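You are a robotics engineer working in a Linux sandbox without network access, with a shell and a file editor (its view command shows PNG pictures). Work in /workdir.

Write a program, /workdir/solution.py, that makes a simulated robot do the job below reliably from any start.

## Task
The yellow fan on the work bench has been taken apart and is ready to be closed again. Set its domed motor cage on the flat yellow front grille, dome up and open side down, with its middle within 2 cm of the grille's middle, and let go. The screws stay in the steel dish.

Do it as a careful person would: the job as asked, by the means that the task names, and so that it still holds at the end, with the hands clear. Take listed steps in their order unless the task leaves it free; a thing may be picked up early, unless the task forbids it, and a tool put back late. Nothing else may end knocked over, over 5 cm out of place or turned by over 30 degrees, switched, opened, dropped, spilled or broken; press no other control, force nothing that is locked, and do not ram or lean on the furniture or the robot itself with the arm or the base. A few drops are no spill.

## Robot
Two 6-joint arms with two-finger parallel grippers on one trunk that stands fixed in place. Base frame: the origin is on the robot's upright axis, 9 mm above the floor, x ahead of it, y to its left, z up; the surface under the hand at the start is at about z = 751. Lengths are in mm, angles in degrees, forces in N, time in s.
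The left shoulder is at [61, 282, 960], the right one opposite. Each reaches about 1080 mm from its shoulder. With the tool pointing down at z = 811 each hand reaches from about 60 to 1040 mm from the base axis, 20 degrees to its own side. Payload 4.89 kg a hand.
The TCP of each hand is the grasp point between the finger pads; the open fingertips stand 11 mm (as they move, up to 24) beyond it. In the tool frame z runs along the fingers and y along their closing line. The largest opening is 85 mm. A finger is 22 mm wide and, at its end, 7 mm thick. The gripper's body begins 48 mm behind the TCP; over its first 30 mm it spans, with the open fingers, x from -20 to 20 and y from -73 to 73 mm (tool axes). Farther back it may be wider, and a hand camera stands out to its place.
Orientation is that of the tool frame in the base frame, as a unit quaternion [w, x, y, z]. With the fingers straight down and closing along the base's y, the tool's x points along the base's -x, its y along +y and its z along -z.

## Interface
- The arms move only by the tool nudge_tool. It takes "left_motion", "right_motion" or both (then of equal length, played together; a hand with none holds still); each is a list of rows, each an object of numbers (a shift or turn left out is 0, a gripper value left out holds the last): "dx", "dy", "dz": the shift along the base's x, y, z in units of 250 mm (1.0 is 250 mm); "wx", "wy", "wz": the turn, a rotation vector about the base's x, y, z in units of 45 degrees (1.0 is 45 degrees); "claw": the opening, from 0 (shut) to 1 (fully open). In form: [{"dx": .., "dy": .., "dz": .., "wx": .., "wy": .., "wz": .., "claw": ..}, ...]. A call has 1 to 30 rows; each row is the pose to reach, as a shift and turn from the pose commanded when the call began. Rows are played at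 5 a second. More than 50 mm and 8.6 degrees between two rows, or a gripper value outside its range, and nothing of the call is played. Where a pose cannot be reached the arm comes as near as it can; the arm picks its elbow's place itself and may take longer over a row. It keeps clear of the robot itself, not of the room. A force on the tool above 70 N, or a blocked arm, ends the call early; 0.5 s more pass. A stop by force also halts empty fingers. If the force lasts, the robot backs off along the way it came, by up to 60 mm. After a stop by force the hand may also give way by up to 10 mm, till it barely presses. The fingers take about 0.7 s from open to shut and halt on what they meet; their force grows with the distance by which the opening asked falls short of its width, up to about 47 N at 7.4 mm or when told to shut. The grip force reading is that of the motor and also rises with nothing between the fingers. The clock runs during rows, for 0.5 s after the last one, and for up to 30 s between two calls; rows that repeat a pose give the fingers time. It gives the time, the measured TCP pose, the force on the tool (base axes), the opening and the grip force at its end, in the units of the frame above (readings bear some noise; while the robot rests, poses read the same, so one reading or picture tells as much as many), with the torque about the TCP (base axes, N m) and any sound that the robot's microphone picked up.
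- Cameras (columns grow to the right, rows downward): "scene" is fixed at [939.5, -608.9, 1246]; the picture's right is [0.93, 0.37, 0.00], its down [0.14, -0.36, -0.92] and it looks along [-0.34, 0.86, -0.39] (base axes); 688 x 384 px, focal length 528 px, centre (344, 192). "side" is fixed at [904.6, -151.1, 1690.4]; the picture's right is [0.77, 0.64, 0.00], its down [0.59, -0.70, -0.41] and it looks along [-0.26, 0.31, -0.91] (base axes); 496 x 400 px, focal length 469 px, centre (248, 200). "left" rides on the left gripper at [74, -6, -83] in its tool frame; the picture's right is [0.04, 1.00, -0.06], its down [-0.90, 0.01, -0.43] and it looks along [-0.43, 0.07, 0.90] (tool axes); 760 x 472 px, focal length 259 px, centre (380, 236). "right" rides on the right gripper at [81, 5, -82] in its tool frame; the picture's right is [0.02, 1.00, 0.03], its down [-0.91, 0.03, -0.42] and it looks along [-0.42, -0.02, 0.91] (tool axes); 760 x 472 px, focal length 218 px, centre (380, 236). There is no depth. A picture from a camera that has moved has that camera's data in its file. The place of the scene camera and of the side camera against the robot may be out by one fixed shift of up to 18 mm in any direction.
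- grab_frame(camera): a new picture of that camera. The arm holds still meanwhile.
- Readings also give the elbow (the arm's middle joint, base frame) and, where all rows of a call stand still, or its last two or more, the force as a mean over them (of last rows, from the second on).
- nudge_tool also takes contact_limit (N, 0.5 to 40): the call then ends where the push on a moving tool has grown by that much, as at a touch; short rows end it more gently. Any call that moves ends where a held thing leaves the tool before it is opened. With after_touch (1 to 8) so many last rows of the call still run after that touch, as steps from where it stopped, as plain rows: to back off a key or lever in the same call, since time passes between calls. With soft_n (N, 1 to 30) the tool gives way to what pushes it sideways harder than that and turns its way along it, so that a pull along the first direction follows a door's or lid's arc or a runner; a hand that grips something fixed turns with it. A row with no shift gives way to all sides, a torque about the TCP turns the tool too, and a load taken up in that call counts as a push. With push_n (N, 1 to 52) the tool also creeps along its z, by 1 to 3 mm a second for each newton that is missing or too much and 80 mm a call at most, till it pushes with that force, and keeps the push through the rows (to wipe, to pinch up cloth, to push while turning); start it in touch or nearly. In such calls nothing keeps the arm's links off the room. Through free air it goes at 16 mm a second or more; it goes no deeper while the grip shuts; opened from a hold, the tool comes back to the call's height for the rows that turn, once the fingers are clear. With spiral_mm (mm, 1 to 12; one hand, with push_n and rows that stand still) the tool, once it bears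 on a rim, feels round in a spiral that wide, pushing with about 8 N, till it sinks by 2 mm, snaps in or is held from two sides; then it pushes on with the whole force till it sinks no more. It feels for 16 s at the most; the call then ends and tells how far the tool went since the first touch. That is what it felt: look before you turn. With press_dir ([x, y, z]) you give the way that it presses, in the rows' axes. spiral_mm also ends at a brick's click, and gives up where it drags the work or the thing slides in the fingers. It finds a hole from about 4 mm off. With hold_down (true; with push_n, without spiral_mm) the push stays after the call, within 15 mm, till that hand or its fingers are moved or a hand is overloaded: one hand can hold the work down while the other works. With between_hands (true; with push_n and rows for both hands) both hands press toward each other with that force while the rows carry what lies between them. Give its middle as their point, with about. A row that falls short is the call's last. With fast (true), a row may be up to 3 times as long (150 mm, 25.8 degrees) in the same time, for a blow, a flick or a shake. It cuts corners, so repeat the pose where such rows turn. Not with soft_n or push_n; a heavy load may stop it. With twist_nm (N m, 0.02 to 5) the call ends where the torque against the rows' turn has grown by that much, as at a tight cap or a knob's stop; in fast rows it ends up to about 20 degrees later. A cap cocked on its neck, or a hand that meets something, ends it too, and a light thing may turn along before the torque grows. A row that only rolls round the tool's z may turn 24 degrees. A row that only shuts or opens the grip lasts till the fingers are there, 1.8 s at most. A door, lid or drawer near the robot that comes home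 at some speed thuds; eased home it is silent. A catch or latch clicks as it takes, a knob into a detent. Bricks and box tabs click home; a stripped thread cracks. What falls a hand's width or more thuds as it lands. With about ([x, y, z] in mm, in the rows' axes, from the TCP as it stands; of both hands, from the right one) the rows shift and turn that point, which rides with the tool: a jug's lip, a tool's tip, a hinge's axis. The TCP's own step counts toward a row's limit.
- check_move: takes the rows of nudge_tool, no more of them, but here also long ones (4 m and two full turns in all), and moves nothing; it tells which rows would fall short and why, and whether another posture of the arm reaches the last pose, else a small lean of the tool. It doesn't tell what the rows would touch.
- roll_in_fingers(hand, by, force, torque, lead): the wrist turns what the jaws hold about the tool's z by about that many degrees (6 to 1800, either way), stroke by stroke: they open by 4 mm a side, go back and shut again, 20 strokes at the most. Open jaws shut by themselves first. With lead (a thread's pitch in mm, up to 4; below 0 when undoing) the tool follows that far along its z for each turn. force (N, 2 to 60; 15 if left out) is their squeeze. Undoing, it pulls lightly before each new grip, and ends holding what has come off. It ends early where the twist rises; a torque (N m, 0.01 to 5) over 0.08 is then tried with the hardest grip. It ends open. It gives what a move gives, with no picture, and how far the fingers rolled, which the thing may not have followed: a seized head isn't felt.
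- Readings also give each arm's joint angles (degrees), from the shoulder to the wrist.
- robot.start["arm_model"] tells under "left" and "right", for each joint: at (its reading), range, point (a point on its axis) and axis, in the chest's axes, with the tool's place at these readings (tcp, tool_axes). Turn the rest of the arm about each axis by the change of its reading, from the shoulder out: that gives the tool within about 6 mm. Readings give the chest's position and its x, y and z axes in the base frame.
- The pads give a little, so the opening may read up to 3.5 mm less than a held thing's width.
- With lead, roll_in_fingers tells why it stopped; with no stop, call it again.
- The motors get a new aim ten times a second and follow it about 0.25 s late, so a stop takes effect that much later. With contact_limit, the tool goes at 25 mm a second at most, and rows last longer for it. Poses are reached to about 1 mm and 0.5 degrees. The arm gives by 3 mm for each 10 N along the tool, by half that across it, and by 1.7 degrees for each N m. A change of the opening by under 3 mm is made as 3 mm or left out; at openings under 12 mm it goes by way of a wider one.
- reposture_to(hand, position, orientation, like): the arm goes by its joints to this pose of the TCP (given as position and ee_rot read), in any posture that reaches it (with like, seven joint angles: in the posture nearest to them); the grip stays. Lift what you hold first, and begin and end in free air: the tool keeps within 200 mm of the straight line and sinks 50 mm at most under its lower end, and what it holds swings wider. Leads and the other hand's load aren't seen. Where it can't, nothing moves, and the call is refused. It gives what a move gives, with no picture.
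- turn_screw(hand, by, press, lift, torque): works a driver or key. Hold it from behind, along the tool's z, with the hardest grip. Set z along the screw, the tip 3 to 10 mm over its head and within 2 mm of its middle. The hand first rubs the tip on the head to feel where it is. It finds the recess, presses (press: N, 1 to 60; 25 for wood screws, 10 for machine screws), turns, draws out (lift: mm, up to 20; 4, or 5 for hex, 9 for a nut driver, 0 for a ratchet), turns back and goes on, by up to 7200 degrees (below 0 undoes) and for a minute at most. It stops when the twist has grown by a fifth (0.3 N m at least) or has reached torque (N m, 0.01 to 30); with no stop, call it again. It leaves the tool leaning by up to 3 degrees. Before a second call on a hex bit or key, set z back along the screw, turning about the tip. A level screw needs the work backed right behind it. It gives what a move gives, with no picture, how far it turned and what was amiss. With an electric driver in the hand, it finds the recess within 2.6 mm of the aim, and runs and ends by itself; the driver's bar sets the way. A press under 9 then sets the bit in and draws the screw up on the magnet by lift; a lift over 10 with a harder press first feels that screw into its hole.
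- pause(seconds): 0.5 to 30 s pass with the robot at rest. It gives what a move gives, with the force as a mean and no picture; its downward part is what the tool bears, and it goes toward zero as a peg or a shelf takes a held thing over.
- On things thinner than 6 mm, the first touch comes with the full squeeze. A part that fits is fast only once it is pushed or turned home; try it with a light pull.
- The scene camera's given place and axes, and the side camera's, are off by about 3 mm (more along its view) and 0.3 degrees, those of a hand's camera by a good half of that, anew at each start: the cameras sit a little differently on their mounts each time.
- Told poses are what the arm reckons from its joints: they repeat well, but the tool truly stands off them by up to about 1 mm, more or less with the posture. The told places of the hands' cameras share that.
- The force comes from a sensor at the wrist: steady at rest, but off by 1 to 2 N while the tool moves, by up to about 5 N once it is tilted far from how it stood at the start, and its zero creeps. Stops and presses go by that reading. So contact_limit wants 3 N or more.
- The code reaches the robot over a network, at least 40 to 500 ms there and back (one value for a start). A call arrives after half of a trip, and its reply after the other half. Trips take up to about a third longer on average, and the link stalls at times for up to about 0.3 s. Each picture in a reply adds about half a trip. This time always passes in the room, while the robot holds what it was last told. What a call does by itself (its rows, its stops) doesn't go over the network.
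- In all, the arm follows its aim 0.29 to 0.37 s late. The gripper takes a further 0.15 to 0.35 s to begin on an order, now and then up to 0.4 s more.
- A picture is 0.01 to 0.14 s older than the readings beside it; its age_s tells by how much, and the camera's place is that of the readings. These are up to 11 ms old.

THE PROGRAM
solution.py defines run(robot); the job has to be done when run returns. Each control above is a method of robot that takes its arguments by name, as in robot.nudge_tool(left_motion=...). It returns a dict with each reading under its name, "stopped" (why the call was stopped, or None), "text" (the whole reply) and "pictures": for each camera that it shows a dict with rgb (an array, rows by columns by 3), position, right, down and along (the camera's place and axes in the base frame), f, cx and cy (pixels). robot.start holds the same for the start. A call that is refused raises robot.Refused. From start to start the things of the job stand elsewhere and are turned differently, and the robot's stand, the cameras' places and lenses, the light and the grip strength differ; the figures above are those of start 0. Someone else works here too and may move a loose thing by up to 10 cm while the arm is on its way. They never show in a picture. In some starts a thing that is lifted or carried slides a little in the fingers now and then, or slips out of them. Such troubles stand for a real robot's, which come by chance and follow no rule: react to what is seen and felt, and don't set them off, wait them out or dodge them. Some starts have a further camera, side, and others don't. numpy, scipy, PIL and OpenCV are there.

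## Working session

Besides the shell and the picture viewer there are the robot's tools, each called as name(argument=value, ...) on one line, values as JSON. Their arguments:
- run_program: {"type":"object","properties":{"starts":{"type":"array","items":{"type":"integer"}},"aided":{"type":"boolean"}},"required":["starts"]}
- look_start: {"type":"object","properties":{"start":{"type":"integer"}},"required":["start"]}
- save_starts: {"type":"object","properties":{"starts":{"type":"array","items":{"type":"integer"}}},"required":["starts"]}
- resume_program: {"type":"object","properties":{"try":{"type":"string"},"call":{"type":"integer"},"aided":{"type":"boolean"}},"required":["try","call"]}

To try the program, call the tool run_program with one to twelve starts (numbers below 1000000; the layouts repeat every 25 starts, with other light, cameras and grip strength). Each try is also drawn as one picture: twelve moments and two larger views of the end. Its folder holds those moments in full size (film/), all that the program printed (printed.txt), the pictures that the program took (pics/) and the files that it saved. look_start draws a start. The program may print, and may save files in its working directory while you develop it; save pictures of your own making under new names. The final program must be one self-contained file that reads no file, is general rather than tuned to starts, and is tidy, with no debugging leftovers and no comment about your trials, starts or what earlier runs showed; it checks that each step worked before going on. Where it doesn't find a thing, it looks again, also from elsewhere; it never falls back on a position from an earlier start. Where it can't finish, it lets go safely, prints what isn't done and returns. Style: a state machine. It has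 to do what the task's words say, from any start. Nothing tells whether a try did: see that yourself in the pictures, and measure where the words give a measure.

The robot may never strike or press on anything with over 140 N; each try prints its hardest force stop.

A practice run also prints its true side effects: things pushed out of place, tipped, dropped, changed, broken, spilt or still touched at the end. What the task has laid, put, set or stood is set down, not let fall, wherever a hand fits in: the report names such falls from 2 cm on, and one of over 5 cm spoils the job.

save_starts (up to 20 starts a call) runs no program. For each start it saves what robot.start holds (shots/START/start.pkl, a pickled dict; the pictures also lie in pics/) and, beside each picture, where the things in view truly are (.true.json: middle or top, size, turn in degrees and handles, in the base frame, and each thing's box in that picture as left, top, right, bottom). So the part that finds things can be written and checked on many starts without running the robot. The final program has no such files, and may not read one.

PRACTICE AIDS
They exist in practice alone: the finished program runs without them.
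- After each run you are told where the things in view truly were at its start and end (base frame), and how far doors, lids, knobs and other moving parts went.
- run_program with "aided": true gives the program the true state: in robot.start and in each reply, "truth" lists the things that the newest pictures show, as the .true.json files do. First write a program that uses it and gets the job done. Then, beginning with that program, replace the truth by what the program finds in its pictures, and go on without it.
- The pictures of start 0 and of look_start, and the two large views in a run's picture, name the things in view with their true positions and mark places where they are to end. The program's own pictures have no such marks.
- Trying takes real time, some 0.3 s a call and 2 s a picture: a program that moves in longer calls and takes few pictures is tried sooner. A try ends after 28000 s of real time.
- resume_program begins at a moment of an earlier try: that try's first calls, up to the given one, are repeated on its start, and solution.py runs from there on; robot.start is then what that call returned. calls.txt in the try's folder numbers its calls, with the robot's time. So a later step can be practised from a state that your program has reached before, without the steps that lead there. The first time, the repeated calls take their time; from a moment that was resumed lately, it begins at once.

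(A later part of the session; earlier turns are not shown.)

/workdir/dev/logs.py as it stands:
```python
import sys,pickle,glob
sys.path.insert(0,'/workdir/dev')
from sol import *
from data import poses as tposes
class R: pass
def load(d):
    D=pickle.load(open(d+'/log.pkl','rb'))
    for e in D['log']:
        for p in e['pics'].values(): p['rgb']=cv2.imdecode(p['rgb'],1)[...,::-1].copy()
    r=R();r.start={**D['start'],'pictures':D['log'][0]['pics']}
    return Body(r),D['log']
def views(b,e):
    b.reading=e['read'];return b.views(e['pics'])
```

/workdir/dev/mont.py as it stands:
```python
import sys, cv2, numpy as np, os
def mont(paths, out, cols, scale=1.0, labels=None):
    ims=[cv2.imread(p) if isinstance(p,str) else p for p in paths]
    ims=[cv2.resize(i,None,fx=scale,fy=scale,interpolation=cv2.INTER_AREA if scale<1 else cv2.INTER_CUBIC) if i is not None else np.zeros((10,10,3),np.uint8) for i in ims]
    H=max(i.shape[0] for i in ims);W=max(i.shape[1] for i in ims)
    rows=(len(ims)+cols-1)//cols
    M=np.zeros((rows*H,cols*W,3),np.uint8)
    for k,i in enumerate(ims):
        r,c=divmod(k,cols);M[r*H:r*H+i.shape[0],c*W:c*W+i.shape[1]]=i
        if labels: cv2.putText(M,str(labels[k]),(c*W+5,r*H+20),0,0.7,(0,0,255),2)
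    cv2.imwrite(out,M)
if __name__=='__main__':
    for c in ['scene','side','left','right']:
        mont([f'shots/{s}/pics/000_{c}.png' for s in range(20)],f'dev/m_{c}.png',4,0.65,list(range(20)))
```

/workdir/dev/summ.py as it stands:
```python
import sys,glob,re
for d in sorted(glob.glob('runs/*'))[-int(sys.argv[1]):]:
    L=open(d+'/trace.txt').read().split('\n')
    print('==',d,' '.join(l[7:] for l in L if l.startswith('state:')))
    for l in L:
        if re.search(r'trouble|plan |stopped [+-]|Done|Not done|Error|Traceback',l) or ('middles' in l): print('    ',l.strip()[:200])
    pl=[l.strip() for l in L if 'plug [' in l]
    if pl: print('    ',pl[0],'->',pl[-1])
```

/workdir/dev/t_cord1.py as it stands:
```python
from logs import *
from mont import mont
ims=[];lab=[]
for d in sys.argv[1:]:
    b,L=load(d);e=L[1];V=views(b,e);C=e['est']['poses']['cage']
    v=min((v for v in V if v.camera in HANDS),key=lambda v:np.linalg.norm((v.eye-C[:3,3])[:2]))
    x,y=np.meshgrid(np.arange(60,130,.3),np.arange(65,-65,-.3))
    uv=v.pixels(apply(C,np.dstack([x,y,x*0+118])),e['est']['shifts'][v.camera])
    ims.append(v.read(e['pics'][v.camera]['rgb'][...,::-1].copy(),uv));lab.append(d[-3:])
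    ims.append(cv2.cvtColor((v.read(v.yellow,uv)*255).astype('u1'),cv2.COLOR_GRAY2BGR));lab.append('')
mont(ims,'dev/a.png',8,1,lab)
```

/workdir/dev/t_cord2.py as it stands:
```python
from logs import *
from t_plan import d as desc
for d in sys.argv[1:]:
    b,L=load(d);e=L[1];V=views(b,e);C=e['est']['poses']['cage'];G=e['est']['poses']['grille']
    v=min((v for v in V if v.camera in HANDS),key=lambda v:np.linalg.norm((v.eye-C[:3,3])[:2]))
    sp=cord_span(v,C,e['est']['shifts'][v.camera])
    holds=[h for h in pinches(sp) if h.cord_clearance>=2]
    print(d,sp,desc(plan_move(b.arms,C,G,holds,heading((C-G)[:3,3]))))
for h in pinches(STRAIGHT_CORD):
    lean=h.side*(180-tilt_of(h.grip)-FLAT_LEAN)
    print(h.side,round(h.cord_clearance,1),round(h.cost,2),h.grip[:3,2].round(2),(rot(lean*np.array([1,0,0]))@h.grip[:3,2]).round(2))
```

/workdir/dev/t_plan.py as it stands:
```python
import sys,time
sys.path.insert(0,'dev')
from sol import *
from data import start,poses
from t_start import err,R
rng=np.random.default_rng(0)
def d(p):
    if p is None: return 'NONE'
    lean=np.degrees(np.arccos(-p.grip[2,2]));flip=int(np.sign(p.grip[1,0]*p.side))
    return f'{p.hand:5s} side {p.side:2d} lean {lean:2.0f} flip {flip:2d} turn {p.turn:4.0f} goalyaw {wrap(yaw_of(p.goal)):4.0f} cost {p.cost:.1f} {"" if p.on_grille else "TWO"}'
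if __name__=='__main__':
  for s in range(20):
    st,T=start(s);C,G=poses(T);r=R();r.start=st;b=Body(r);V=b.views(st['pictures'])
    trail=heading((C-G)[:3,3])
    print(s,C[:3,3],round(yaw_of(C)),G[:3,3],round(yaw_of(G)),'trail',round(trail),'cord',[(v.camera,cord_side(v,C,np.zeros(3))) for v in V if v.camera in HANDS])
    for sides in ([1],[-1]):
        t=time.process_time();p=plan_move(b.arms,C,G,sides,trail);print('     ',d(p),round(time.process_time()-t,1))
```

run_program(starts=[6,10,11,12,13,14,15,16,17,18,19,1], aided=true)

```text
start 6: the program ran to its end; ended at 103 s after 70 calls; force stops 0; side effects: none; picture: runs/012_start6/film.png
truly, at the start (base frame, mm): desk fan motor cage middle [664.0, -97.0, 826.0], turned 146.0 degrees; desk fan middle [942.0, 68.0, 772.0], turned -139.0 degrees; desk fan switch middle [656.0, -119.0, 888.0], slid to 0.0 (shut 0.0, open 12.0); desk fan impeller middle [659.0, -104.0, 780.0], turned to 3.5 degrees (shut 0.0, open 360.0); desk fan cord middle [734.0, -206.0, 778.0]; sponge middle [492.0, -297.0, 772.0]; desk fan plug middle [732.0, -272.0, 763.0], turned 51.0 degrees; torch middle [660.0, -466.0, 778.0], turned -27.0 degrees; spares drawer middle [624.0, -78.0, 639.0], slid to 0.0 (shut 0.0, open 320.0)
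truly, at the end (base frame, mm): desk fan motor cage middle [932.0, 68.0, 843.0], turned -88.0 degrees; desk fan middle [942.0, 68.0, 772.0], turned -139.0 degrees; desk fan switch middle [957.0, 77.0, 905.0], slid to -0.0 (shut 0.0, open 12.0); desk fan impeller middle [939.0, 67.0, 797.0], turned to 4.6 degrees (shut 0.0, open 360.0); desk fan cord middle [759.0, -93.0, 784.0]; tester screwdriver middle [1111.0, 94.0, 764.0], turned -77.0 degrees; paint brush middle [1144.0, 238.0, 764.0], turned -69.0 degrees
truly, parts that move: desk fan switch slides from 0 (shut) to 12 (open) mm: 0 at the start, 0 to 0 on the way, -0 at the end; desk fan impeller turns from 0 (shut) to 360 (open) degrees: 3.5 at the start, 3.5 to 13.9 on the way, 4.6 at the end; spares drawer slides from 0 (shut) to 320 (open) mm: 0 at the start, 0 to 0 on the way, 0 at the end; tool drawer slides from 0 (shut) to 320 (open) mm: 0 at the start, 0 to 0 on the way, 0 at the end
Done: the motor cage is seated on the grille and the hands are clear.

start 10: the program ran to its end; ended at 93 s after 79 calls; force stops 0; side effects: none; picture: runs/012_start10/film.png
truly, at the start (base frame, mm): desk fan motor cage middle [704.0, -103.0, 821.0], turned 62.0 degrees; desk fan middle [945.0, 65.0, 768.0], turned -140.0 degrees; desk fan switch middle [681.0, -98.0, 884.0], slid to 0.0 (shut 0.0, open 12.0); sponge middle [458.0, -345.0, 768.0]; desk fan cord middle [759.0, -232.0, 773.0]; desk fan plug middle [768.0, -269.0, 759.0], turned 106.0 degrees; torch middle [666.0, -524.0, 774.0], turned -41.0 degrees; desk fan impeller middle [696.0, -99.0, 775.0], turned to -8.7 degrees (shut 0.0, open 360.0)
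truly, at the end (base frame, mm): desk fan motor cage middle [939.0, 58.0, 841.0], turned -50.0 degrees; desk fan middle [945.0, 65.0, 768.0], turned -140.0 degrees; desk fan switch middle [956.0, 74.0, 904.0], slid to 0.0 (shut 0.0, open 12.0); desk fan impeller middle [944.0, 67.0, 795.0], turned to -15.9 degrees (shut 0.0, open 360.0); tester screwdriver middle [1082.0, 157.0, 760.0], turned -68.0 degrees; desk fan cord middle [777.0, -191.0, 779.0]; paint brush middle [1158.0, 226.0, 760.0], turned -78.0 degrees; desk fan plug middle [768.0, -269.0, 759.0], turned 105.0 degrees
truly, parts that move: desk fan switch slides from 0 (shut) to 12 (open) mm: 0 at the start, 0 to 0 on the way, 0 at the end; desk fan impeller turns from 0 (shut) to 360 (open) degrees: -8.7 at the start, -23.9 to -8.7 on the way, -15.9 at the end; spares drawer slides from 0 (shut) to 320 (open) mm: 0 at the start, 0 to 0 on the way, 0 at the end; tool drawer slides from 0 (shut) to 320 (open) mm: 0 at the start, 0 to 0 on the way, 0 at the end; spray bottle trigger turns from 0 (shut) to 20 (open) degrees: -0 at the start, -0 to -0 on the way, -0 at the end
Done: the motor cage is seated on the grille and the hands are clear.

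start 11: the program ran to its end; ended at 80 s after 70 calls; force stops 0; side effects: none; picture: runs/012_start11/film.png
truly, at the start (base frame, mm): desk fan motor cage middle [544.0, 406.0, 836.0], turned 103.0 degrees; desk fan middle [611.0, 639.0, 782.0], turned -94.0 degrees; sponge middle [595.0, 98.0, 783.0]; desk fan switch middle [523.0, 395.0, 899.0], slid to 0.0 (shut 0.0, open 12.0); desk fan cord middle [658.0, 293.0, 787.0]; desk fan impeller middle [535.0, 404.0, 790.0], turned to 0.6 degrees (shut 0.0, open 360.0); desk fan plug middle [669.0, 312.0, 773.0], turned 81.0 degrees; torch middle [815.0, 58.0, 788.0], turned 25.0 degrees
truly, at the end (base frame, mm): desk fan motor cage middle [610.0, 630.0, 852.0], turned -3.0 degrees; desk fan middle [611.0, 641.0, 782.0], turned -94.0 degrees; desk fan switch middle [605.0, 651.0, 916.0], slid to 0.0 (shut 0.0, open 12.0); desk fan impeller middle [610.0, 641.0, 807.0], turned to 7.3 degrees (shut 0.0, open 360.0); desk fan cord middle [649.0, 328.0, 792.0]; tester screwdriver middle [690.0, 805.0, 774.0], turned 11.0 degrees; desk fan plug middle [669.0, 312.0, 773.0], turned 81.0 degrees; screw dish middle [871.0, 793.0, 778.0], turned -94.0 degrees; paint brush middle [714.0, 911.0, 775.0], turned -19.0 degrees; spray bottle trigger middle [848.0, 1008.0, 992.0], turned to -0.0 degrees (shut 0.0, open 20.0)
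truly, parts that move: desk fan switch slides from 0 (shut) to 12 (open) mm: 0 at the start, 0 to 0 on the way, 0 at the end; desk fan impeller turns from 0 (shut) to 360 (open) degrees: 0.6 at the start, -1.1 to 7.3 on the way, 7.3 at the end; spray bottle trigger turns from 0 (shut) to 20 (open) degrees: -0 at the start, -0 to -0 on the way, -0 at the end
Done: the motor cage is seated on the grille and the hands are clear.

start 12: the program ran to its end; ended at 71 s after 67 calls; force stops 0; side effects: none; picture: runs/012_start12/film.png
truly, at the start (base frame, mm): desk fan motor cage middle [749.0, -110.0, 821.0], turned -10.0 degrees; desk fan middle [971.0, 65.0, 767.0], turned -137.0 degrees; sponge middle [520.0, -313.0, 767.0]; desk fan switch middle [748.0, -86.0, 883.0], slid to 0.0 (shut 0.0, open 12.0); desk fan cord middle [751.0, -239.0, 780.0]; torch middle [665.0, -475.0, 773.0], turned -96.0 degrees; desk fan plug middle [796.0, -233.0, 758.0], turned -6.0 degrees; desk fan impeller middle [751.0, -100.0, 775.0], turned to -17.7 degrees (shut 0.0, open 360.0)
truly, at the end (base frame, mm): desk fan motor cage middle [964.0, 59.0, 837.0], turned -46.0 degrees; desk fan middle [972.0, 66.0, 767.0], turned -137.0 degrees; desk fan switch middle [975.0, 78.0, 901.0], slid to 0.0 (shut 0.0, open 12.0); desk fan impeller middle [972.0, 67.0, 792.0], turned to -12.9 degrees (shut 0.0, open 360.0); desk fan cord middle [835.0, -165.0, 780.0]; tester screwdriver middle [1115.0, 133.0, 759.0], turned -62.0 degrees; desk fan plug middle [796.0, -234.0, 758.0], turned -1.0 degrees
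truly, parts that move: desk fan switch slides from 0 (shut) to 12 (open) mm: 0 at the start, 0 to 0 on the way, 0 at the end; desk fan impeller turns from 0 (shut) to 360 (open) degrees: -17.7 at the start, -22 to -12.9 on the way, -12.9 at the end; spares drawer slides from 0 (shut) to 320 (open) mm: 0 at the start, 0 to 0 on the way, 0 at the end
Done: the motor cage is seated on the grille and the hands are clear.

start 13: the program ran to its end; ended at 81 s after 68 calls; force stops 0; side effects: none; picture: runs/012_start13/film.png
truly, at the start (base frame, mm): desk fan motor cage middle [619.0, -235.0, 833.0], turned -125.0 degrees; desk fan middle [964.0, -43.0, 779.0], turned -142.0 degrees; desk fan switch middle [642.0, -243.0, 896.0], slid to 0.0 (shut 0.0, open 12.0); desk fan impeller middle [627.0, -241.0, 787.0], turned to 4.1 degrees (shut 0.0, open 360.0); desk fan cord middle [617.0, -316.0, 784.0]; sponge middle [553.0, -443.0, 780.0]; desk fan plug middle [743.0, -318.0, 770.0], turned 26.0 degrees
truly, at the end (base frame, mm): desk fan motor cage middle [956.0, -49.0, 850.0], turned -52.0 degrees; desk fan middle [964.0, -42.0, 779.0], turned -142.0 degrees; desk fan switch middle [969.0, -31.0, 913.0], slid to 0.0 (shut 0.0, open 12.0); desk fan impeller middle [964.0, -42.0, 804.0], turned to -0.4 degrees (shut 0.0, open 360.0); desk fan cord middle [743.0, -257.0, 792.0]; tester screwdriver middle [1149.0, 36.0, 772.0], turned -40.0 degrees; desk fan plug middle [743.0, -318.0, 770.0], turned 26.0 degrees; paint brush middle [1211.0, 62.0, 772.0], turned -47.0 degrees; screw dish middle [1252.0, -135.0, 775.0], turned -142.0 degrees
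truly, parts that move: desk fan switch slides from 0 (shut) to 12 (open) mm: 0 at the start, 0 to 0 on the way, 0 at the end; desk fan impeller turns from 0 (shut) to 360 (open) degrees: 4.1 at the start, -0.4 to 4.4 on the way, -0.4 at the end; spares drawer slides from 0 (shut) to 320 (open) mm: 0 at the start, 0 to 0 on the way, 0 at the end
Done: the motor cage is seated on the grille and the hands are clear.

start 14: the program ran to its end; ended at 73 s after 67 calls; force stops 0; side effects: none; picture: runs/012_start14/film.png
truly, at the start (base frame, mm): desk fan motor cage middle [687.0, -214.0, 838.0], turned -32.0 degrees; desk fan middle [959.0, 22.0, 784.0], turned -136.0 degrees; desk fan switch middle [694.0, -191.0, 901.0], slid to 0.0 (shut 0.0, open 12.0); desk fan impeller middle [692.0, -206.0, 792.0], turned to -18.3 degrees (shut 0.0, open 360.0); sponge middle [574.0, -433.0, 784.0]; desk fan cord middle [794.0, -356.0, 796.0]; desk fan plug middle [809.0, -253.0, 775.0], turned 115.0 degrees; torch middle [706.0, -577.0, 790.0], turned -16.0 degrees; spares drawer middle [647.0, -136.0, 652.0], slid to 0.0 (shut 0.0, open 320.0)
truly, at the end (base frame, mm): desk fan motor cage middle [951.0, 16.0, 854.0], turned -46.0 degrees; desk fan middle [959.0, 23.0, 784.0], turned -137.0 degrees; desk fan switch middle [962.0, 35.0, 918.0], slid to 0.0 (shut 0.0, open 12.0); desk fan impeller middle [959.0, 23.0, 809.0], turned to -21.1 degrees (shut 0.0, open 360.0); desk fan cord middle [888.0, -223.0, 799.0]; tester screwdriver middle [1118.0, 100.0, 776.0], turned -52.0 degrees; desk fan plug middle [809.0, -253.0, 775.0], turned 115.0 degrees
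truly, parts that move: desk fan switch slides from 0 (shut) to 12 (open) mm: 0 at the start, 0 to 0 on the way, 0 at the end; desk fan impeller turns from 0 (shut) to 360 (open) degrees: -18.3 at the start, -23.7 to -18.3 on the way, -21.1 at the end; spares drawer slides from 0 (shut) to 320 (open) mm: 0 at the start, 0 to 0 on the way, 0 at the end
Done: the motor cage is seated on the grille and the hands are clear.

start 15: the program ran to its end; ended at 149 s after 113 calls; force stops 0; side effects: none; picture: runs/012_start15/film.png
truly, at the start (base frame, mm): desk fan motor cage middle [690.0, -212.0, 840.0], turned -83.0 degrees; desk fan middle [972.0, -35.0, 786.0], turned -141.0 degrees; sponge middle [531.0, -386.0, 786.0]; desk fan cord middle [703.0, -331.0, 791.0]; desk fan switch middle [712.0, -204.0, 902.0], slid to 0.0 (shut 0.0, open 12.0); torch middle [666.0, -638.0, 792.0], turned -23.0 degrees; desk fan plug middle [822.0, -341.0, 777.0], turned 51.0 degrees; desk fan impeller middle [699.0, -211.0, 794.0], turned to -0.3 degrees (shut 0.0, open 360.0)
truly, at the end (base frame, mm): desk fan motor cage middle [965.0, -34.0, 857.0], turned -90.0 degrees; desk fan middle [972.0, -35.0, 786.0], turned -141.0 degrees; desk fan switch middle [986.0, -26.0, 920.0], slid to -0.0 (shut 0.0, open 12.0); desk fan impeller middle [976.0, -35.0, 811.0], turned to 2.8 degrees (shut 0.0, open 360.0); desk fan cord middle [790.0, -256.0, 804.0]; tester screwdriver middle [1163.0, 12.0, 778.0], turned -67.0 degrees; paint brush middle [1180.0, 125.0, 778.0], turned -32.0 degrees; desk fan plug middle [822.0, -341.0, 777.0], turned 51.0 degrees
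truly, parts that move: desk fan switch slides from 0 (shut) to 12 (open) mm: 0 at the start, 0 to 0 on the way, -0 at the end; desk fan impeller turns from 0 (shut) to 360 (open) degrees: -0.3 at the start, -1.1 to 9.1 on the way, 2.8 at the end; spares drawer slides from 0 (shut) to 320 (open) mm: 0 at the start, 0 to 0 on the way, 0 at the end; tool drawer slides from 0 (shut) to 320 (open) mm: 0 at the start, 0 to 0 on the way, 0 at the end
  trouble: the fingers met something on their way to the plate
  trouble: the jaws stand at 11.5 mm, which is not the plate
Done: the motor cage is seated on the grille and the hands are clear.

start 16: the program ran to its end; ended at 133 s after 112 calls; force stops 0; side effects: none; picture: runs/012_start16/film.png
truly, at the start (base frame, mm): desk fan motor cage middle [651.0, -136.0, 825.0], turned -69.0 degrees; desk fan middle [950.0, 82.0, 771.0], turned -134.0 degrees; desk fan switch middle [670.0, -123.0, 888.0], slid to 0.0 (shut 0.0, open 12.0); desk fan impeller middle [659.0, -133.0, 779.0], turned to -0.2 degrees (shut 0.0, open 360.0); sponge middle [587.0, -327.0, 772.0]; desk fan cord middle [699.0, -250.0, 777.0]
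truly, at the end (base frame, mm): desk fan motor cage middle [943.0, 74.0, 842.0], turned -44.0 degrees; desk fan middle [950.0, 82.0, 771.0], turned -134.0 degrees; desk fan switch middle [953.0, 94.0, 905.0], slid to 0.0 (shut 0.0, open 12.0); desk fan impeller middle [951.0, 82.0, 796.0], turned to 34.9 degrees (shut 0.0, open 360.0); desk fan cord middle [792.0, -176.0, 785.0]; desk fan plug middle [841.0, -207.0, 762.0], turned 44.0 degrees; tester screwdriver middle [1086.0, 187.0, 763.0], turned -39.0 degrees; paint brush middle [1213.0, 184.0, 764.0], turned -29.0 degrees; screw dish middle [1248.0, 31.0, 767.0], turned -134.0 degrees; sponge middle [587.0, -327.0, 772.0]
truly, parts that move: desk fan switch slides from 0 (shut) to 12 (open) mm: 0 at the start, 0 to 0 on the way, 0 at the end; desk fan impeller turns from 0 (shut) to 360 (open) degrees: -0.2 at the start, -4.5 to 37 on the way, 34.9 at the end; spares drawer slides from 0 (shut) to 320 (open) mm: 0 at the start, 0 to 0 on the way, 0 at the end
  trouble: the cage has slid far down in the fingers
Done: the motor cage is seated on the grille and the hands are clear.

start 17: the program ran to its end; ended at 72 s after 68 calls; force stops 0; side effects: none; picture: runs/012_start17/film.png
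truly, at the start (base frame, mm): desk fan motor cage middle [697.0, -108.0, 833.0], turned -45.0 degrees; desk fan middle [966.0, 128.0, 780.0], turned -132.0 degrees; desk fan switch middle [710.0, -87.0, 896.0], slid to 0.0 (shut 0.0, open 12.0); sponge middle [605.0, -355.0, 780.0]; desk fan impeller middle [704.0, -102.0, 788.0], turned to -34.6 degrees (shut 0.0, open 360.0); desk fan plug middle [750.0, -295.0, 772.0], turned 122.0 degrees; desk fan cord middle [802.0, -274.0, 796.0]; torch middle [725.0, -458.0, 786.0], turned -44.0 degrees
truly, at the end (base frame, mm): desk fan motor cage middle [960.0, 120.0, 850.0], turned -42.0 degrees; desk fan middle [967.0, 129.0, 780.0], turned -132.0 degrees; desk fan switch middle [969.0, 140.0, 913.0], slid to 0.0 (shut 0.0, open 12.0); desk fan impeller middle [967.0, 129.0, 804.0], turned to -38.9 degrees (shut 0.0, open 360.0); desk fan cord middle [888.0, -162.0, 793.0]; tester screwdriver middle [1122.0, 222.0, 772.0], turned -34.0 degrees; desk fan plug middle [752.0, -281.0, 771.0], turned 120.0 degrees; paint brush middle [1131.0, 288.0, 772.0], turned -31.0 degrees; screw dish middle [1266.0, 88.0, 775.0], turned -132.0 degrees
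truly, parts that move: desk fan switch slides from 0 (shut) to 12 (open) mm: 0 at the start, 0 to 0 on the way, 0 at the end; desk fan impeller turns from 0 (shut) to 360 (open) degrees: -34.6 at the start, -41.1 to -34.6 on the way, -38.9 at the end; spares drawer slides from 0 (shut) to 320 (open) mm: 0 at the start, 0 to 0 on the way, 0 at the end; tool drawer slides from 0 (shut) to 320 (open) mm: 0 at the start, 0 to 0 on the way, 0 at the end
Done: the motor cage is seated on the grille and the hands are clear.

start 18: the program ran to its end; ended at 91 s after 73 calls; force stops 0; side effects: none; picture: runs/012_start18/film.png
truly, at the start (base frame, mm): desk fan motor cage middle [634.0, -204.0, 827.0], turned -124.0 degrees; desk fan middle [947.0, 109.0, 774.0], turned -131.0 degrees; desk fan switch middle [656.0, -212.0, 890.0], slid to 0.0 (shut 0.0, open 12.0); sponge middle [538.0, -331.0, 774.0]; desk fan impeller middle [641.0, -209.0, 782.0], turned to -0.0 degrees (shut 0.0, open 360.0); desk fan cord middle [668.0, -252.0, 779.0]; torch middle [766.0, -520.0, 780.0], turned -72.0 degrees; desk fan plug middle [816.0, -190.0, 765.0], turned 5.0 degrees
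truly, at the end (base frame, mm): desk fan motor cage middle [940.0, 101.0, 847.0], turned -41.0 degrees; desk fan middle [947.0, 109.0, 774.0], turned -131.0 degrees; desk fan switch middle [951.0, 123.0, 910.0], slid to 0.0 (shut 0.0, open 12.0); desk fan impeller middle [946.0, 108.0, 801.0], turned to -3.5 degrees (shut 0.0, open 360.0); desk fan cord middle [785.0, -153.0, 786.0]; tester screwdriver middle [1062.0, 231.0, 766.0], turned -26.0 degrees; desk fan plug middle [816.0, -190.0, 765.0], turned 5.0 degrees; paint brush middle [1140.0, 270.0, 766.0], turned -31.0 degrees
truly, parts that move: desk fan switch slides from 0 (shut) to 12 (open) mm: 0 at the start, 0 to 0 on the way, 0 at the end; desk fan impeller turns from 0 (shut) to 360 (open) degrees: -0 at the start, -3.7 to 1.6 on the way, -3.5 at the end; spares drawer slides from 0 (shut) to 320 (open) mm: 0 at the start, 0 to 0 on the way, 0 at the end
Done: the motor cage is seated on the grille and the hands are clear.

start 19: the program ran to its end; ended at 90 s after 67 calls; force stops 0; side effects: none; picture: runs/012_start19/film.png
truly, at the start (base frame, mm): desk fan motor cage middle [599.0, -237.0, 835.0], turned -54.0 degrees; desk fan middle [929.0, -25.0, 781.0], turned -139.0 degrees; desk fan switch middle [614.0, -218.0, 897.0], slid to 0.0 (shut 0.0, open 12.0); sponge middle [484.0, -423.0, 781.0]; desk fan cord middle [658.0, -311.0, 786.0]; desk fan impeller middle [607.0, -231.0, 789.0], turned to -0.2 degrees (shut 0.0, open 360.0); torch middle [672.0, -580.0, 787.0], turned -45.0 degrees; desk fan plug middle [751.0, -314.0, 772.0], turned 124.0 degrees
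truly, at the end (base frame, mm): desk fan motor cage middle [922.0, -32.0, 851.0], turned -48.0 degrees; desk fan middle [930.0, -25.0, 781.0], turned -139.0 degrees; desk fan switch middle [933.0, -14.0, 914.0], slid to 0.0 (shut 0.0, open 12.0); desk fan impeller middle [930.0, -25.0, 806.0], turned to -1.4 degrees (shut 0.0, open 360.0); desk fan cord middle [749.0, -259.0, 795.0]; tester screwdriver middle [1112.0, 19.0, 773.0], turned -46.0 degrees; desk fan plug middle [751.0, -314.0, 772.0], turned 124.0 degrees; paint brush middle [1165.0, 126.0, 773.0], turned -68.0 degrees; screw dish middle [1222.0, -100.0, 777.0], turned -139.0 degrees
truly, parts that move: desk fan switch slides from 0 (shut) to 12 (open) mm: 0 at the start, 0 to 0 on the way, 0 at the end; desk fan impeller turns from 0 (shut) to 360 (open) degrees: -0.2 at the start, -4 to -0.2 on the way, -1.4 at the end; spares drawer slides from 0 (shut) to 320 (open) mm: 0 at the start, 0 to 0 on the way, 0 at the end
Done: the motor cage is seated on the grille and the hands are clear.

start 1: the program ran to its end; ended at 83 s after 69 calls; force stops 0; side effects: none; picture: runs/012_start1/film.png
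truly, at the start (base frame, mm): desk fan motor cage middle [757.0, 3.0, 838.0], turned 46.0 degrees; desk fan middle [939.0, 169.0, 784.0], turned -129.0 degrees; desk fan switch middle [736.0, 15.0, 901.0], slid to 0.0 (shut 0.0, open 12.0); sponge middle [632.0, -315.0, 785.0]; desk fan cord middle [798.0, -149.0, 790.0]; desk fan impeller middle [750.0, 9.0, 792.0], turned to 10.5 degrees (shut 0.0, open 360.0); torch middle [705.0, -399.0, 790.0], turned -114.0 degrees; desk fan plug middle [860.0, -186.0, 775.0], turned 51.0 degrees
truly, at the end (base frame, mm): desk fan motor cage middle [932.0, 162.0, 854.0], turned -39.0 degrees; desk fan middle [939.0, 170.0, 784.0], turned -130.0 degrees; desk fan switch middle [941.0, 182.0, 918.0], slid to 0.0 (shut 0.0, open 12.0); desk fan impeller middle [939.0, 170.0, 809.0], turned to 11.4 degrees (shut 0.0, open 360.0); desk fan cord middle [811.0, -102.0, 793.0]; desk fan plug middle [860.0, -186.0, 775.0], turned 51.0 degrees; tester screwdriver middle [1091.0, 259.0, 776.0], turned -34.0 degrees; paint brush middle [1111.0, 343.0, 777.0], turned -45.0 degrees; screw dish middle [1240.0, 142.0, 780.0], turned -129.0 degrees; spray bottle trigger middle [1354.0, 242.0, 994.0], turned to -0.0 degrees (shut 0.0, open 20.0)
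truly, parts that move: desk fan switch slides from 0 (shut) to 12 (open) mm: 0 at the start, 0 to 0 on the way, 0 at the end; desk fan impeller turns from 0 (shut) to 360 (open) degrees: 10.5 at the start, 6.2 to 11.4 on the way, 11.4 at the end; spares drawer slides from 0 (shut) to 320 (open) mm: 0 at the start, 0 to 0 on the way, 0 at the end; tool drawer slides from 0 (shut) to 320 (open) mm: 0 at the start, 0 to 0 on the way, 0 at the end; spray bottle trigger turns from 0 (shut) to 20 (open) degrees: -0 at the start, -0 to -0 on the way, -0 at the end
Done: the motor cage is seated on the grille and the hands are clear.
```

```bash
cd /workdir && python dev/summ.py 12 | cut -c1-170 | grep -v "plug \[" ; grep -v "plug \[" runs/012_start15/trace.txt | cut -c1-170 | sed -n 1,75p
```

```text
== runs/012_start1 survey inspect choose approach pinch lift turn carry carry carry align align lower release withdraw inspect finish
     the middles are 246.9 mm apart, the axes 247.6 mm; the cage is -19.2 mm over its seat and tilted by 0.2 degrees
     plan [-1, 1] 12.1 left side -1 lean 30 flip 1 turn -85 goalyaw -129 cost 2.8 on_grille True
     the middles are 9.9 mm apart, the axes 0.2 mm; the cage is -1.3 mm over its seat and tilted by 0.7 degrees
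     the middles are 10.9 mm apart, the axes 0.4 mm; the cage is -2.6 mm over its seat and tilted by 2.3 degrees
     Done: the motor cage is seated on the grille and the hands are clear.
== runs/012_start10 survey inspect choose approach pinch lift turn carry carry carry align align align align lower release withdraw inspect finish
     the middles are 293.8 mm apart, the axes 297.9 mm; the cage is -20.3 mm over its seat and tilted by 0.2 degrees
     plan [-1, 1] 9.1 right side -1 lean 30 flip 1 turn -112 goalyaw -140 cost 3.3 on_grille True
     the middles are 8.5 mm apart, the axes 0.9 mm; the cage is -4.2 mm over its seat and tilted by 0.3 degrees
     the middles are 8.8 mm apart, the axes 3.1 mm; the cage is +0.9 mm over its seat and tilted by 4.5 degrees
     Done: the motor cage is seated on the grille and the hands are clear.
== runs/012_start11 survey inspect choose approach pinch lift turn carry carry carry align align lower release withdraw inspect finish
     the middles are 241.6 mm apart, the axes 246.0 mm; the cage is -19.4 mm over its seat and tilted by 0.1 degrees
     plan [-1, 1] 6.0 left side -1 lean 20 flip 1 turn -106 goalyaw -94 cost 1.8 on_grille True
     the middles are 9.8 mm apart, the axes 0.7 mm; the cage is -2.3 mm over its seat and tilted by 1.5 degrees
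     the middles are 10.3 mm apart, the axes 0.7 mm; the cage is -2.4 mm over its seat and tilted by 2.0 degrees
     Done: the motor cage is seated on the grille and the hands are clear.
== runs/012_start12 survey inspect choose approach pinch lift turn carry carry carry align align lower release withdraw inspect finish
     the middles are 282.1 mm apart, the axes 275.3 mm; the cage is -19.9 mm over its seat and tilted by 0.2 degrees
     plan [-1] 8.5 left side -1 lean 20 flip 1 turn -37 goalyaw -137 cost 0.9 on_grille True
     the middles are 9.8 mm apart, the axes 0.9 mm; the cage is -2.3 mm over its seat and tilted by 1.7 degrees
     the middles are 10.4 mm apart, the axes 0.7 mm; the cage is -2.7 mm over its seat and tilted by 2.1 degrees
     Done: the motor cage is seated on the grille and the hands are clear.
== runs/012_start13 survey inspect choose approach pinch lift turn carry carry carry align align lower release withdraw inspect finish
     the middles are 393.5 mm apart, the axes 389.5 mm; the cage is -18.8 mm over its seat and tilted by 0.2 degrees
     plan [-1] 12.0 right side -1 lean 20 flip 1 turn 73 goalyaw -142 cost 0.7 on_grille True
     the middles are 9.6 mm apart, the axes 0.9 mm; the cage is -1.9 mm over its seat and tilted by 1.5 degrees
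     the middles are 10.0 mm apart, the axes 1.2 mm; the cage is -2.8 mm over its seat and tilted by 2.1 degrees
     Done: the motor cage is seated on the grille and the hands are clear.
== runs/012_start14 survey inspect choose approach pinch lift turn carry carry carry align align lower release withdraw inspect finish
     the middles are 360.1 mm apart, the axes 351.5 mm; the cage is -20.3 mm over its seat and tilted by 0.1 degrees
     plan [-1] 9.0 left side -1 lean 20 flip 1 turn -15 goalyaw -137 cost 0.6 on_grille True
     the middles are 9.0 mm apart, the axes 1.1 mm; the cage is -0.9 mm over its seat and tilted by 1.1 degrees
     the middles are 10.9 mm apart, the axes 0.7 mm; the cage is -3.1 mm over its seat and tilted by 2.0 degrees
     Done: the motor cage is seated on the grille and the hands are clear.
== runs/012_start15 survey inspect choose approach pinch withdraw inspect choose approach pinch release withdraw inspect choose approach pinch lift turn carry carry carry
     the middles are 331.8 mm apart, the axes 323.7 mm; the cage is -20.2 mm over its seat and tilted by 0.3 degrees
     plan [] 99 None
     plan [] 99 None
     plan [-1, 1] -6.5 right side 1 lean 20 flip 1 turn -8 goalyaw 179 cost 5.0 on_grille True
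     trouble: the fingers met something on their way to the plate
     the middles are 330.2 mm apart, the axes 321.9 mm; the cage is -20.0 mm over its seat and tilted by 0.4 degrees
     plan [] 99 None
     plan [] 99 None
     plan [-1, 1] -6.5 right side 1 lean 20 flip 1 turn -8 goalyaw 179 cost 5.0 on_grille True
     trouble: the jaws stand at 11.5 mm, which is not the plate
     the middles are 320.2 mm apart, the axes 303.1 mm; the cage is -16.6 mm over its seat and tilted by 10.0 degrees
     plan [] 99 None
     plan [] 99 None
     plan [-1, 1] -3.5 right side 1 lean 20 flip 1 turn -6 goalyaw 179 cost 4.6 on_grille True
     the middles are 9.3 mm apart, the axes 0.9 mm; the cage is +1.6 mm over its seat and tilted by 0.3 degrees
     the middles are 6.3 mm apart, the axes 4.8 mm; the cage is -1.8 mm over its seat and tilted by 2.7 degrees
     Done: the motor cage is seated on the grille and the hands are clear.
== runs/012_start16 survey inspect choose approach pinch lift turn carry carry put_down release withdraw inspect inspect choose approach pinch lift turn carry carry carry
     the middles are 369.9 mm apart, the axes 361.0 mm; the cage is -21.1 mm over its seat and tilted by 0.3 degrees
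     plan [-1] 11.0 left side -1 lean 20 flip 1 turn 25 goalyaw -134 cost 0.5 on_grille True
     trouble: the cage has slid far down in the fingers
     the middles are 372.0 mm apart, the axes 363.7 mm; the cage is -22.7 mm over its seat and tilted by 0.1 degrees
     plan [-1] 12.5 left side -1 lean 20 flip 1 turn 34 goalyaw -134 cost 0.4 on_grille True
     the middles are 9.0 mm apart, the axes 1.2 mm; the cage is -1.8 mm over its seat and tilted by 1.1 degrees
     the middles are 10.4 mm apart, the axes 1.3 mm; the cage is -2.6 mm over its seat and tilted by 2.5 degrees
     Done: the motor cage is seated on the grille and the hands are clear.
== runs/012_start17 survey inspect choose approach pinch lift turn carry carry carry align align lower release withdraw inspect finish
     the middles are 358.1 mm apart, the axes 348.9 mm; the cage is -19.8 mm over its seat and tilted by 0.4 degrees
     plan [-1] 13.0 left side -1 lean 20 flip 1 turn 3 goalyaw -132 cost 0.1 on_grille True
     the middles are 9.1 mm apart, the axes 1.3 mm; the cage is -1.1 mm over its seat and tilted by 1.4 degrees
     the middles are 10.3 mm apart, the axes 1.0 mm; the cage is -2.9 mm over its seat and tilted by 2.3 degrees
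     Done: the motor cage is seated on the grille and the hands are clear.
== runs/012_start18 survey inspect choose approach pinch lift turn carry carry carry carry align align lower release withdraw inspect finish
     the middles are 441.7 mm apart, the axes 440.3 mm; the cage is -22.0 mm over its seat and tilted by 0.2 degrees
     plan [-1] 8.5 left side -1 lean 20 flip 1 turn 83 goalyaw -131 cost 1.2 on_grille True
     the middles are 9.2 mm apart, the axes 0.2 mm; the cage is -1.7 mm over its seat and tilted by 0.3 degrees
     the middles are 9.5 mm apart, the axes 1.0 mm; the cage is -1.6 mm over its seat and tilted by 0.5 degrees
     Done: the motor cage is seated on the grille and the hands are clear.
== runs/012_start19 survey inspect choose approach pinch lift turn carry carry carry align align lower release withdraw inspect finish
     the middles are 390.6 mm apart, the axes 381.7 mm; the cage is -20.7 mm over its seat and tilted by 0.3 degrees
     plan [-1] 9.0 left side -1 lean 20 flip 1 turn 5 goalyaw -139 cost 0.6 on_grille True
     the middles are 9.4 mm apart, the axes 1.7 mm; the cage is -3.0 mm over its seat and tilted by 2.1 degrees
     the middles are 10.3 mm apart, the axes 0.9 mm; the cage is -3.5 mm over its seat and tilted by 1.9 degrees
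     Done: the motor cage is seated on the grille and the hands are clear.
== runs/012_start6 survey inspect choose approach pinch lift turn carry carry carry align align lower release withdraw inspect finish
     the middles are 321.7 mm apart, the axes 329.8 mm; the cage is -21.9 mm over its seat and tilted by 0.1 degrees
     plan [1] 10.5 right side 1 lean 20 flip 1 turn 125 goalyaw -179 cost 4.0 on_grille True
     the middles are 9.6 mm apart, the axes 0.7 mm; the cage is -0.4 mm over its seat and tilted by 0.1 degrees
     the middles are 10.4 mm apart, the axes 3.3 mm; the cage is -2.9 mm over its seat and tilted by 2.4 degrees
     Done: the motor cage is seated on the grille and the hands are clear.
state: survey
      see cage (700.6 -212.7 767.3 yaw -172.8 tilt 0.2) 0.95 err [ 1.6 -1.7 -2.7] 0.2 true tilt 0.0 cpu 0.9
      see grille (973.3 -35.8 766.8 yaw 39.4 tilt 0.0) 0.94 err [ 1.3 -0.8 -3.2] 0.4 true tilt 0.0 cpu 0.9
state: inspect
      #1 nudge t=3.9 right n=11 p=[728.9, -193.2, 1030.5] F=[-0.1, -0.6, 0.2] T=[0.08, -0.01, -0.01] w=85.3 roll=-10.6  
      #2 nudge t=7.5 left n=14 p=[919.6, -8.2, 992.5] F=[-2.0, -1.4, 0.2] T=[0.12, -0.23, 0.29] w=85.3 roll=-7.2  
      see cage (700.8 -211.6 768.0 yaw -172.8 tilt 0.3) 0.93 err [ 1.8 -0.6 -2. ] 0.2 true tilt 0.0 cpu 0.3
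      see grille (972.2 -35.1 768.1 yaw 39.5 tilt 0.1) 0.96 err [ 0.2 -0.1 -1.9] 0.5 true tilt 0.0 cpu 0.3
  the middles are 331.8 mm apart, the axes 323.7 mm; the cage is -20.2 mm over its seat and tilted by 0.3 degrees
state: choose
      plan [] 99 None
      plan [] 99 None
      plan [-1, 1] -6.5 right side 1 lean 20 flip 1 turn -8 goalyaw 179 cost 5.0 on_grille True
state: approach
      #7 nudge t=12.9 right n=19 p=[602.0, -265.6, 950.3] F=[-0.3, -0.1, 0.3] T=[-0.01, -0.03, -0.02] w=20.8 roll=-104.5  
      see cage (700.5 -210.2 768.0 yaw -172.8 tilt 0.3) 0.91 err [ 1.5  0.8 -2. ] 0.2 true tilt 0.0 cpu 0.4
      see grille (972.6 -34.7 768.0 yaw 39.5 tilt 0.2) 0.95 err [ 0.6  0.3 -2. ] 0.5 true tilt 0.0 cpu 0.4
state: pinch
      #12 nudge t=14.8 right n=1 p=[601.3, -264.8, 950.1] F=[0.0, 0.0, 0.7] T=[-0.06, -0.01, -0.01] w=20.8 roll=-104.4  
      #13 pause t=15.8 right n=0 p=[601.2, -264.7, 950.1] F=[-0.1, 0.3, 0.6] T=[-0.09, -0.02, -0.01] w=20.8 roll=-104.4  
      #14 nudge t=19.4 right n=20 p=[599.3, -248.1, 904.2] F=[-0.1, 0.0, 0.3] T=[-0.03, -0.02, -0.02] w=20.8 roll=-102.5 stopped in row 15 (right hand): the force on the 
  trouble: the fingers met something on their way to the plate
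state: withdraw
      #15 nudge t=20.3 right n=1 p=[599.2, -248.2, 904.5] F=[-0.4, 0.1, 0.3] T=[-0.04, -0.04, -0.03] w=20.8 roll=-102.5  
      #16 pause t=21.4 right n=0 p=[599.2, -248.2, 904.4] F=[-0.4, 0.0, 0.4] T=[-0.04, -0.03, -0.02] w=20.8 roll=-102.5  
      #17 nudge t=23.3 right n=6 p=[601.3, -261.9, 942.9] F=[-0.5, 0.2, -0.3] T=[-0.04, -0.06, -0.04] w=20.8 roll=-104.0  
      #18 pause t=24.4 right n=0 p=[601.3, -261.8, 942.6] F=[-0.4, 0.2, -0.1] T=[-0.04, -0.05, -0.04] w=20.8 roll=-104.0  
      #19 nudge t=26.2 right n=5 p=[603.2, -275.4, 979.7] F=[0.1, 0.7, 0.1] T=[-0.1, 0.03, 0.0] w=20.8 roll=-105.5  
      #20 pause t=27.2 right n=0 p=[603.1, -275.2, 979.5] F=[0.1, 0.6, -0.1] T=[-0.09, 0.03, -0.01] w=20.8 roll=-105.5  
state: inspect
      #21 nudge t=31.8 right n=19 p=[729.1, -190.6, 1031.7] F=[-0.5, -0.3, 0.4] T=[0.02, -0.06, -0.02] w=85.3 roll=-11.1  
      see cage (702.6 -211.2 768.2 yaw -172.5 tilt 0.4) 0.94 err [ 1.6 -0.2 -1.8] -0.5 true tilt 0.0 cpu 0.3
      see grille (972.0 -35.0 768.2 yaw 39.4 tilt 0.2) 0.96 err [ 0.  -0.  -1.8] 0.4 true tilt 0.0 cpu 0.3
  the middles are 330.2 mm apart, the axes 321.9 mm; the cage is -20.0 mm over its seat and tilted by 0.4 degrees
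state: choose
      plan [] 99 None
      plan [] 99 None
      plan [-1, 1] -6.5 right side 1 lean 20 flip 1 turn -8 goalyaw 179 cost 5.0 on_grille True
state: approach
      #26 nudge t=37.3 right n=19 p=[604.3, -265.9, 951.3] F=[-0.2, 0.4, 0.0] T=[-0.05, 0.0, -0.01] w=20.4 roll=-104.7  
      see cage (701.9 -210.1 768.2 yaw -172.3 tilt 0.3) 0.92 err [ 0.9  0.9 -1.8] -0.3 true tilt 0.0 cpu 0.3
      see grille (972.7 -34.7 767.9 yaw 39.4 tilt 0.3) 0.96 err [ 0.7  0.3 -2.1] 0.4 true tilt 0.0 cpu 0.3
state: pinch
      #31 nudge t=39.0 right n=1 p=[604.5, -264.8, 951.3] F=[0.0, -0.4, 0.7] T=[0.02, 0.01, -0.01] w=20.4 roll=-104.5  
      #32 pause t=40.1 right n=0 p=[604.5, -264.8, 951.3] F=[0.0, -0.4, 0.4] T=[0.04, -0.01, -0.01] w=20.4 roll=-104.5  
      #33 nudge t=44.8 right n=20 p=[600.6, -238.7, 877.0] F=[-0.5, -0.2, 1.5] T=[-0.07, 0.0, 0.0] w=20.8 roll=-101.6  
      #34 nudge t=50.5 right n=1 p=[601.4, -238.2, 877.0] F=[1.1, 0.4, 2.6] T=[-0.06, -0.35, -0.05] w=11.5 roll=-101.6  
      #35 pause t=51.6 right n=0 p=[601.4, -238.2, 877.0] F=[1.2, 0.4, 2.5] T=[-0.07, -0.33, -0.04] w=11.5 roll=-101.6  
  trouble: the jaws stand at 11.5 mm, which is not the plate
state: release
      #36 nudge t=53.0 right n=2 p=[598.3, -238.7, 876.4] F=[0.5, 0.2, 0.3] T=[-0.03, -0.03, -0.03] w=18.9 roll=-101.6  
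state: withdraw
      #37 nudge t=53.9 right n=1 p=[598.4, -238.7, 876.4] F=[0.4, 0.3, 0.3] T=[-0.04, 0.01, -0.02] w=18.9 roll=-101.6  
      #38 pause t=55.0 right n=0 p=[598.4, -238.7, 876.4] F=[0.0, 0.1, 0.6] T=[-0.03, -0.05, -0.03] w=18.9 roll=-101.6  
      #39 nudge t=56.9 right n=6 p=[599.9, -252.1, 913.9] F=[-0.2, -0.1, -0.3] T=[0.0, 0.0, -0.05] w=18.9 roll=-103.1  
      #40 pause t=58.0 right n=0 p=[599.8, -252.1, 913.7] F=[-0.3, 0.5, -0.1] T=[-0.09, -0.02, -0.05] w=18.9 roll=-103.1  
      #41 nudge t=59.7 right n=5 p=[601.9, -265.5, 951.5] F=[0.1, 0.3, 0.4] T=[-0.08, 0.02, -0.02] w=18.9 roll=-104.6  
      #42 pause t=60.8 right n=0 p=[601.9, -265.4, 951.5] F=[0.2, 0.1, 0.3] T=[-0.06, 0.04, -0.01] w=18.9 roll=-104.5  
state: inspect
      #43 nudge t=65.4 right n=19 p=[730.9, -190.5, 1031.6] F=[-0.6, 0.1, -0.2] T=[-0.03, -0.09, -0.01] w=85.3 roll=-10.7  
      see cage (722.5 -203.5 771.9 yaw -174.9 tilt 10.0) 0.86 err [ 1.3 -0.2 -1.4] 0.1 true tilt 10.0 cpu 0.8
      see grille (972.2 -35.0 768.2 yaw 39.4 tilt 0.3) 0.96 err [ 0.2 -0.  -1.8] 0.4 true tilt 0.0 cpu 0.8
  the middles are 320.2 mm apart, the axes 303.1 mm; the cage is -16.6 mm over its seat and tilted by 10.0 degrees
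state: choose
      plan [] 99 None
      plan [] 99 None
      plan [-1, 1] -3.5 right side 1 lean 20 flip 1 turn -6 goalyaw 179 cost 4.6 on_grille True
state: approach
      #48 nudge t=71.7 right n=20 p=[590.7, -269.4, 955.8] F=[0.5, 0.6, 0.7] T=[-0.11, 0.09, 0.0] w=21.6 roll=-104.4  
      see cage (722.4 -202.0 771.3 yaw -174.8 tilt 10.0) 0.9 err [ 1.2  1.2 -2. ] 0.2 true tilt 10.0 cpu 0.3
      see grille (972.4 -34.6 768.3 yaw 39.4 tilt 0.3) 0.96 err [ 0.4  0.4 -1.7] 0.4 true tilt 0.0 cpu 0.3
state: pinch
      #53 nudge t=73.5 right n=1 p=[590.5, -268.4, 955.1] F=[-0.2, -0.1, 0.8] T=[-0.06, 0.0, -0.02] w=21.6 roll=-104.2  
      #54 pause t=74.6 right n=0 p=[590.5, -268.6, 955.3] F=[-0.2, -0.2, 0.8] T=[-0.04, -0.01, -0.01] w=21.6 roll=-104.2  
      #55 nudge t=79.7 right n=22 p=[601.5, -236.3, 874.4] F=[-0.3, 0.0, 1.0] T=[-0.08, 0.0, -0.02] w=21.6 roll=-100.0  
```

View /workdir/runs/012_start15/film.png

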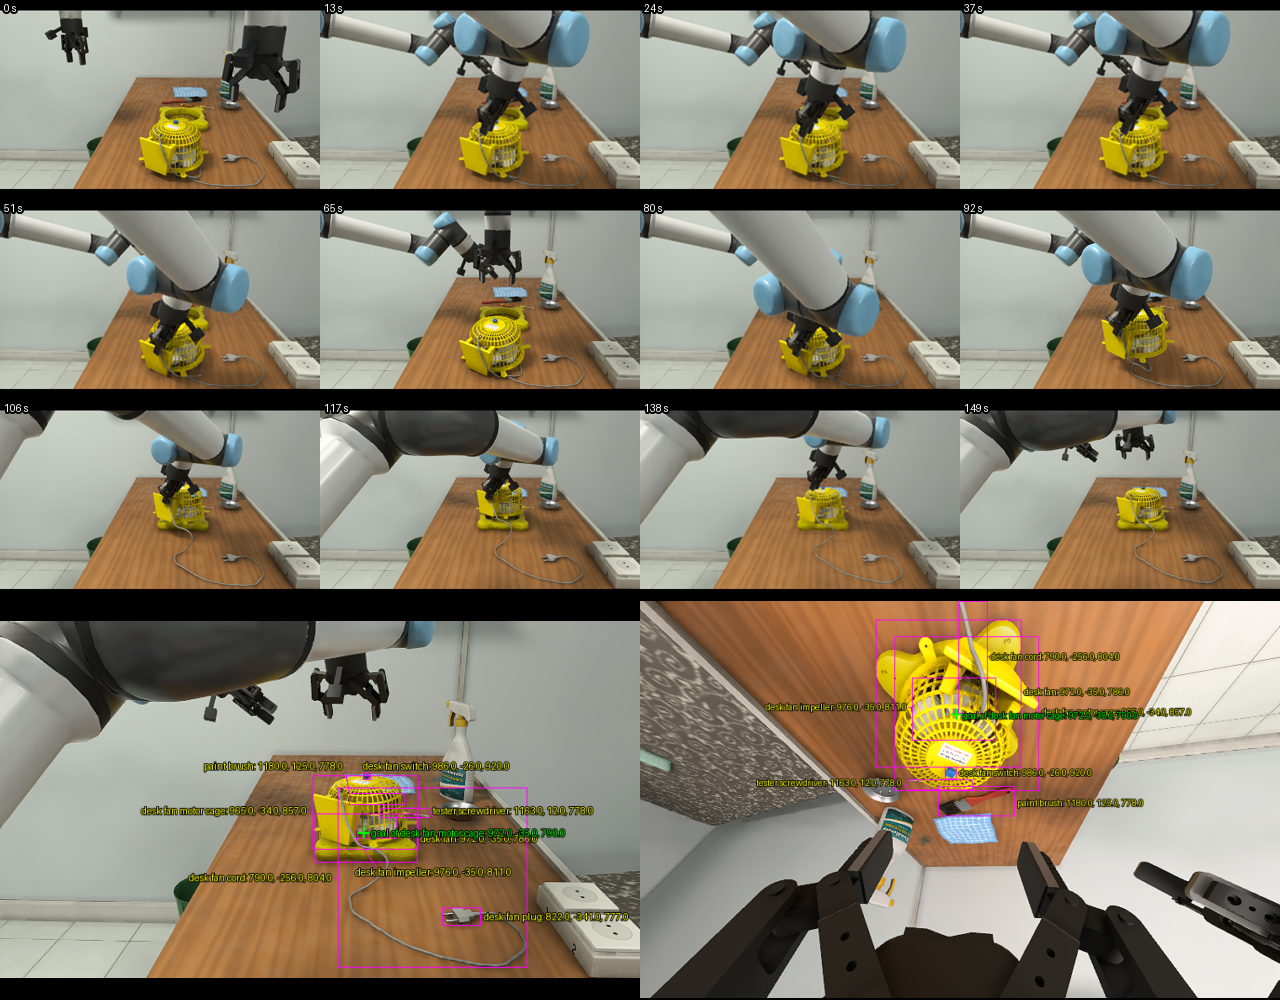

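```bash
cd /workdir && export OMP_NUM_THREADS=1 OPENBLAS_NUM_THREADS=1 && python dev/t_cord1.py runs/012_start{11,12,13,14,15,16,17,18,19} && python dev/t_cord2.py runs/012_start{11,12,13,14,15,16,17,18,19} | head -9; ls runs/012_start15/pics | grep png | head -30 | tr '\n' ' '
```

```text
runs/012_start11 [-3.5  3. ] left  side -1 lean 20 flip  1 turn -106 goalyaw  -94 cost 1.8 
runs/012_start12 [-1. 40.] left  side -1 lean 20 flip  1 turn  -37 goalyaw -137 cost 0.9 
runs/012_start13 [ 2.5 19.5] right side -1 lean 20 flip  1 turn   73 goalyaw -142 cost 0.7 
runs/012_start14 [-0.5 40.5] left  side -1 lean 20 flip  1 turn  -15 goalyaw -137 cost 0.6 
runs/012_start15 [-48.  16.] NONE
runs/012_start16 [ 1.5 16.5] left  side -1 lean 20 flip  1 turn   25 goalyaw -134 cost 0.5 
runs/012_start17 [ 3.5 28. ] left  side -1 lean 20 flip  1 turn    3 goalyaw -132 cost 0.1 
runs/012_start18 [-1. 13.] left  side -1 lean 20 flip  1 turn   83 goalyaw -131 cost 1.2 
runs/012_start19 [-0.5 12. ] left  side -1 lean 20 flip  1 turn    5 goalyaw -139 cost 0.6 
000_left.png 000_right.png 000_scene.png 000_side.png 004_scene.png 005_right.png 006_left.png 007_side.png 010_scene.png 011_right.png 012_left.png 013_side.png 027_scene.png 028_right.png 029_left.png 030_side.png 033_scene.png 034_right.png 035_left.png 036_side.png 054_scene.png 055_right.png 056_left.png 057_side.png 060_scene.png 061_right.png 062_left.png 063_side.png 074_scene.png 075_right.png 
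```

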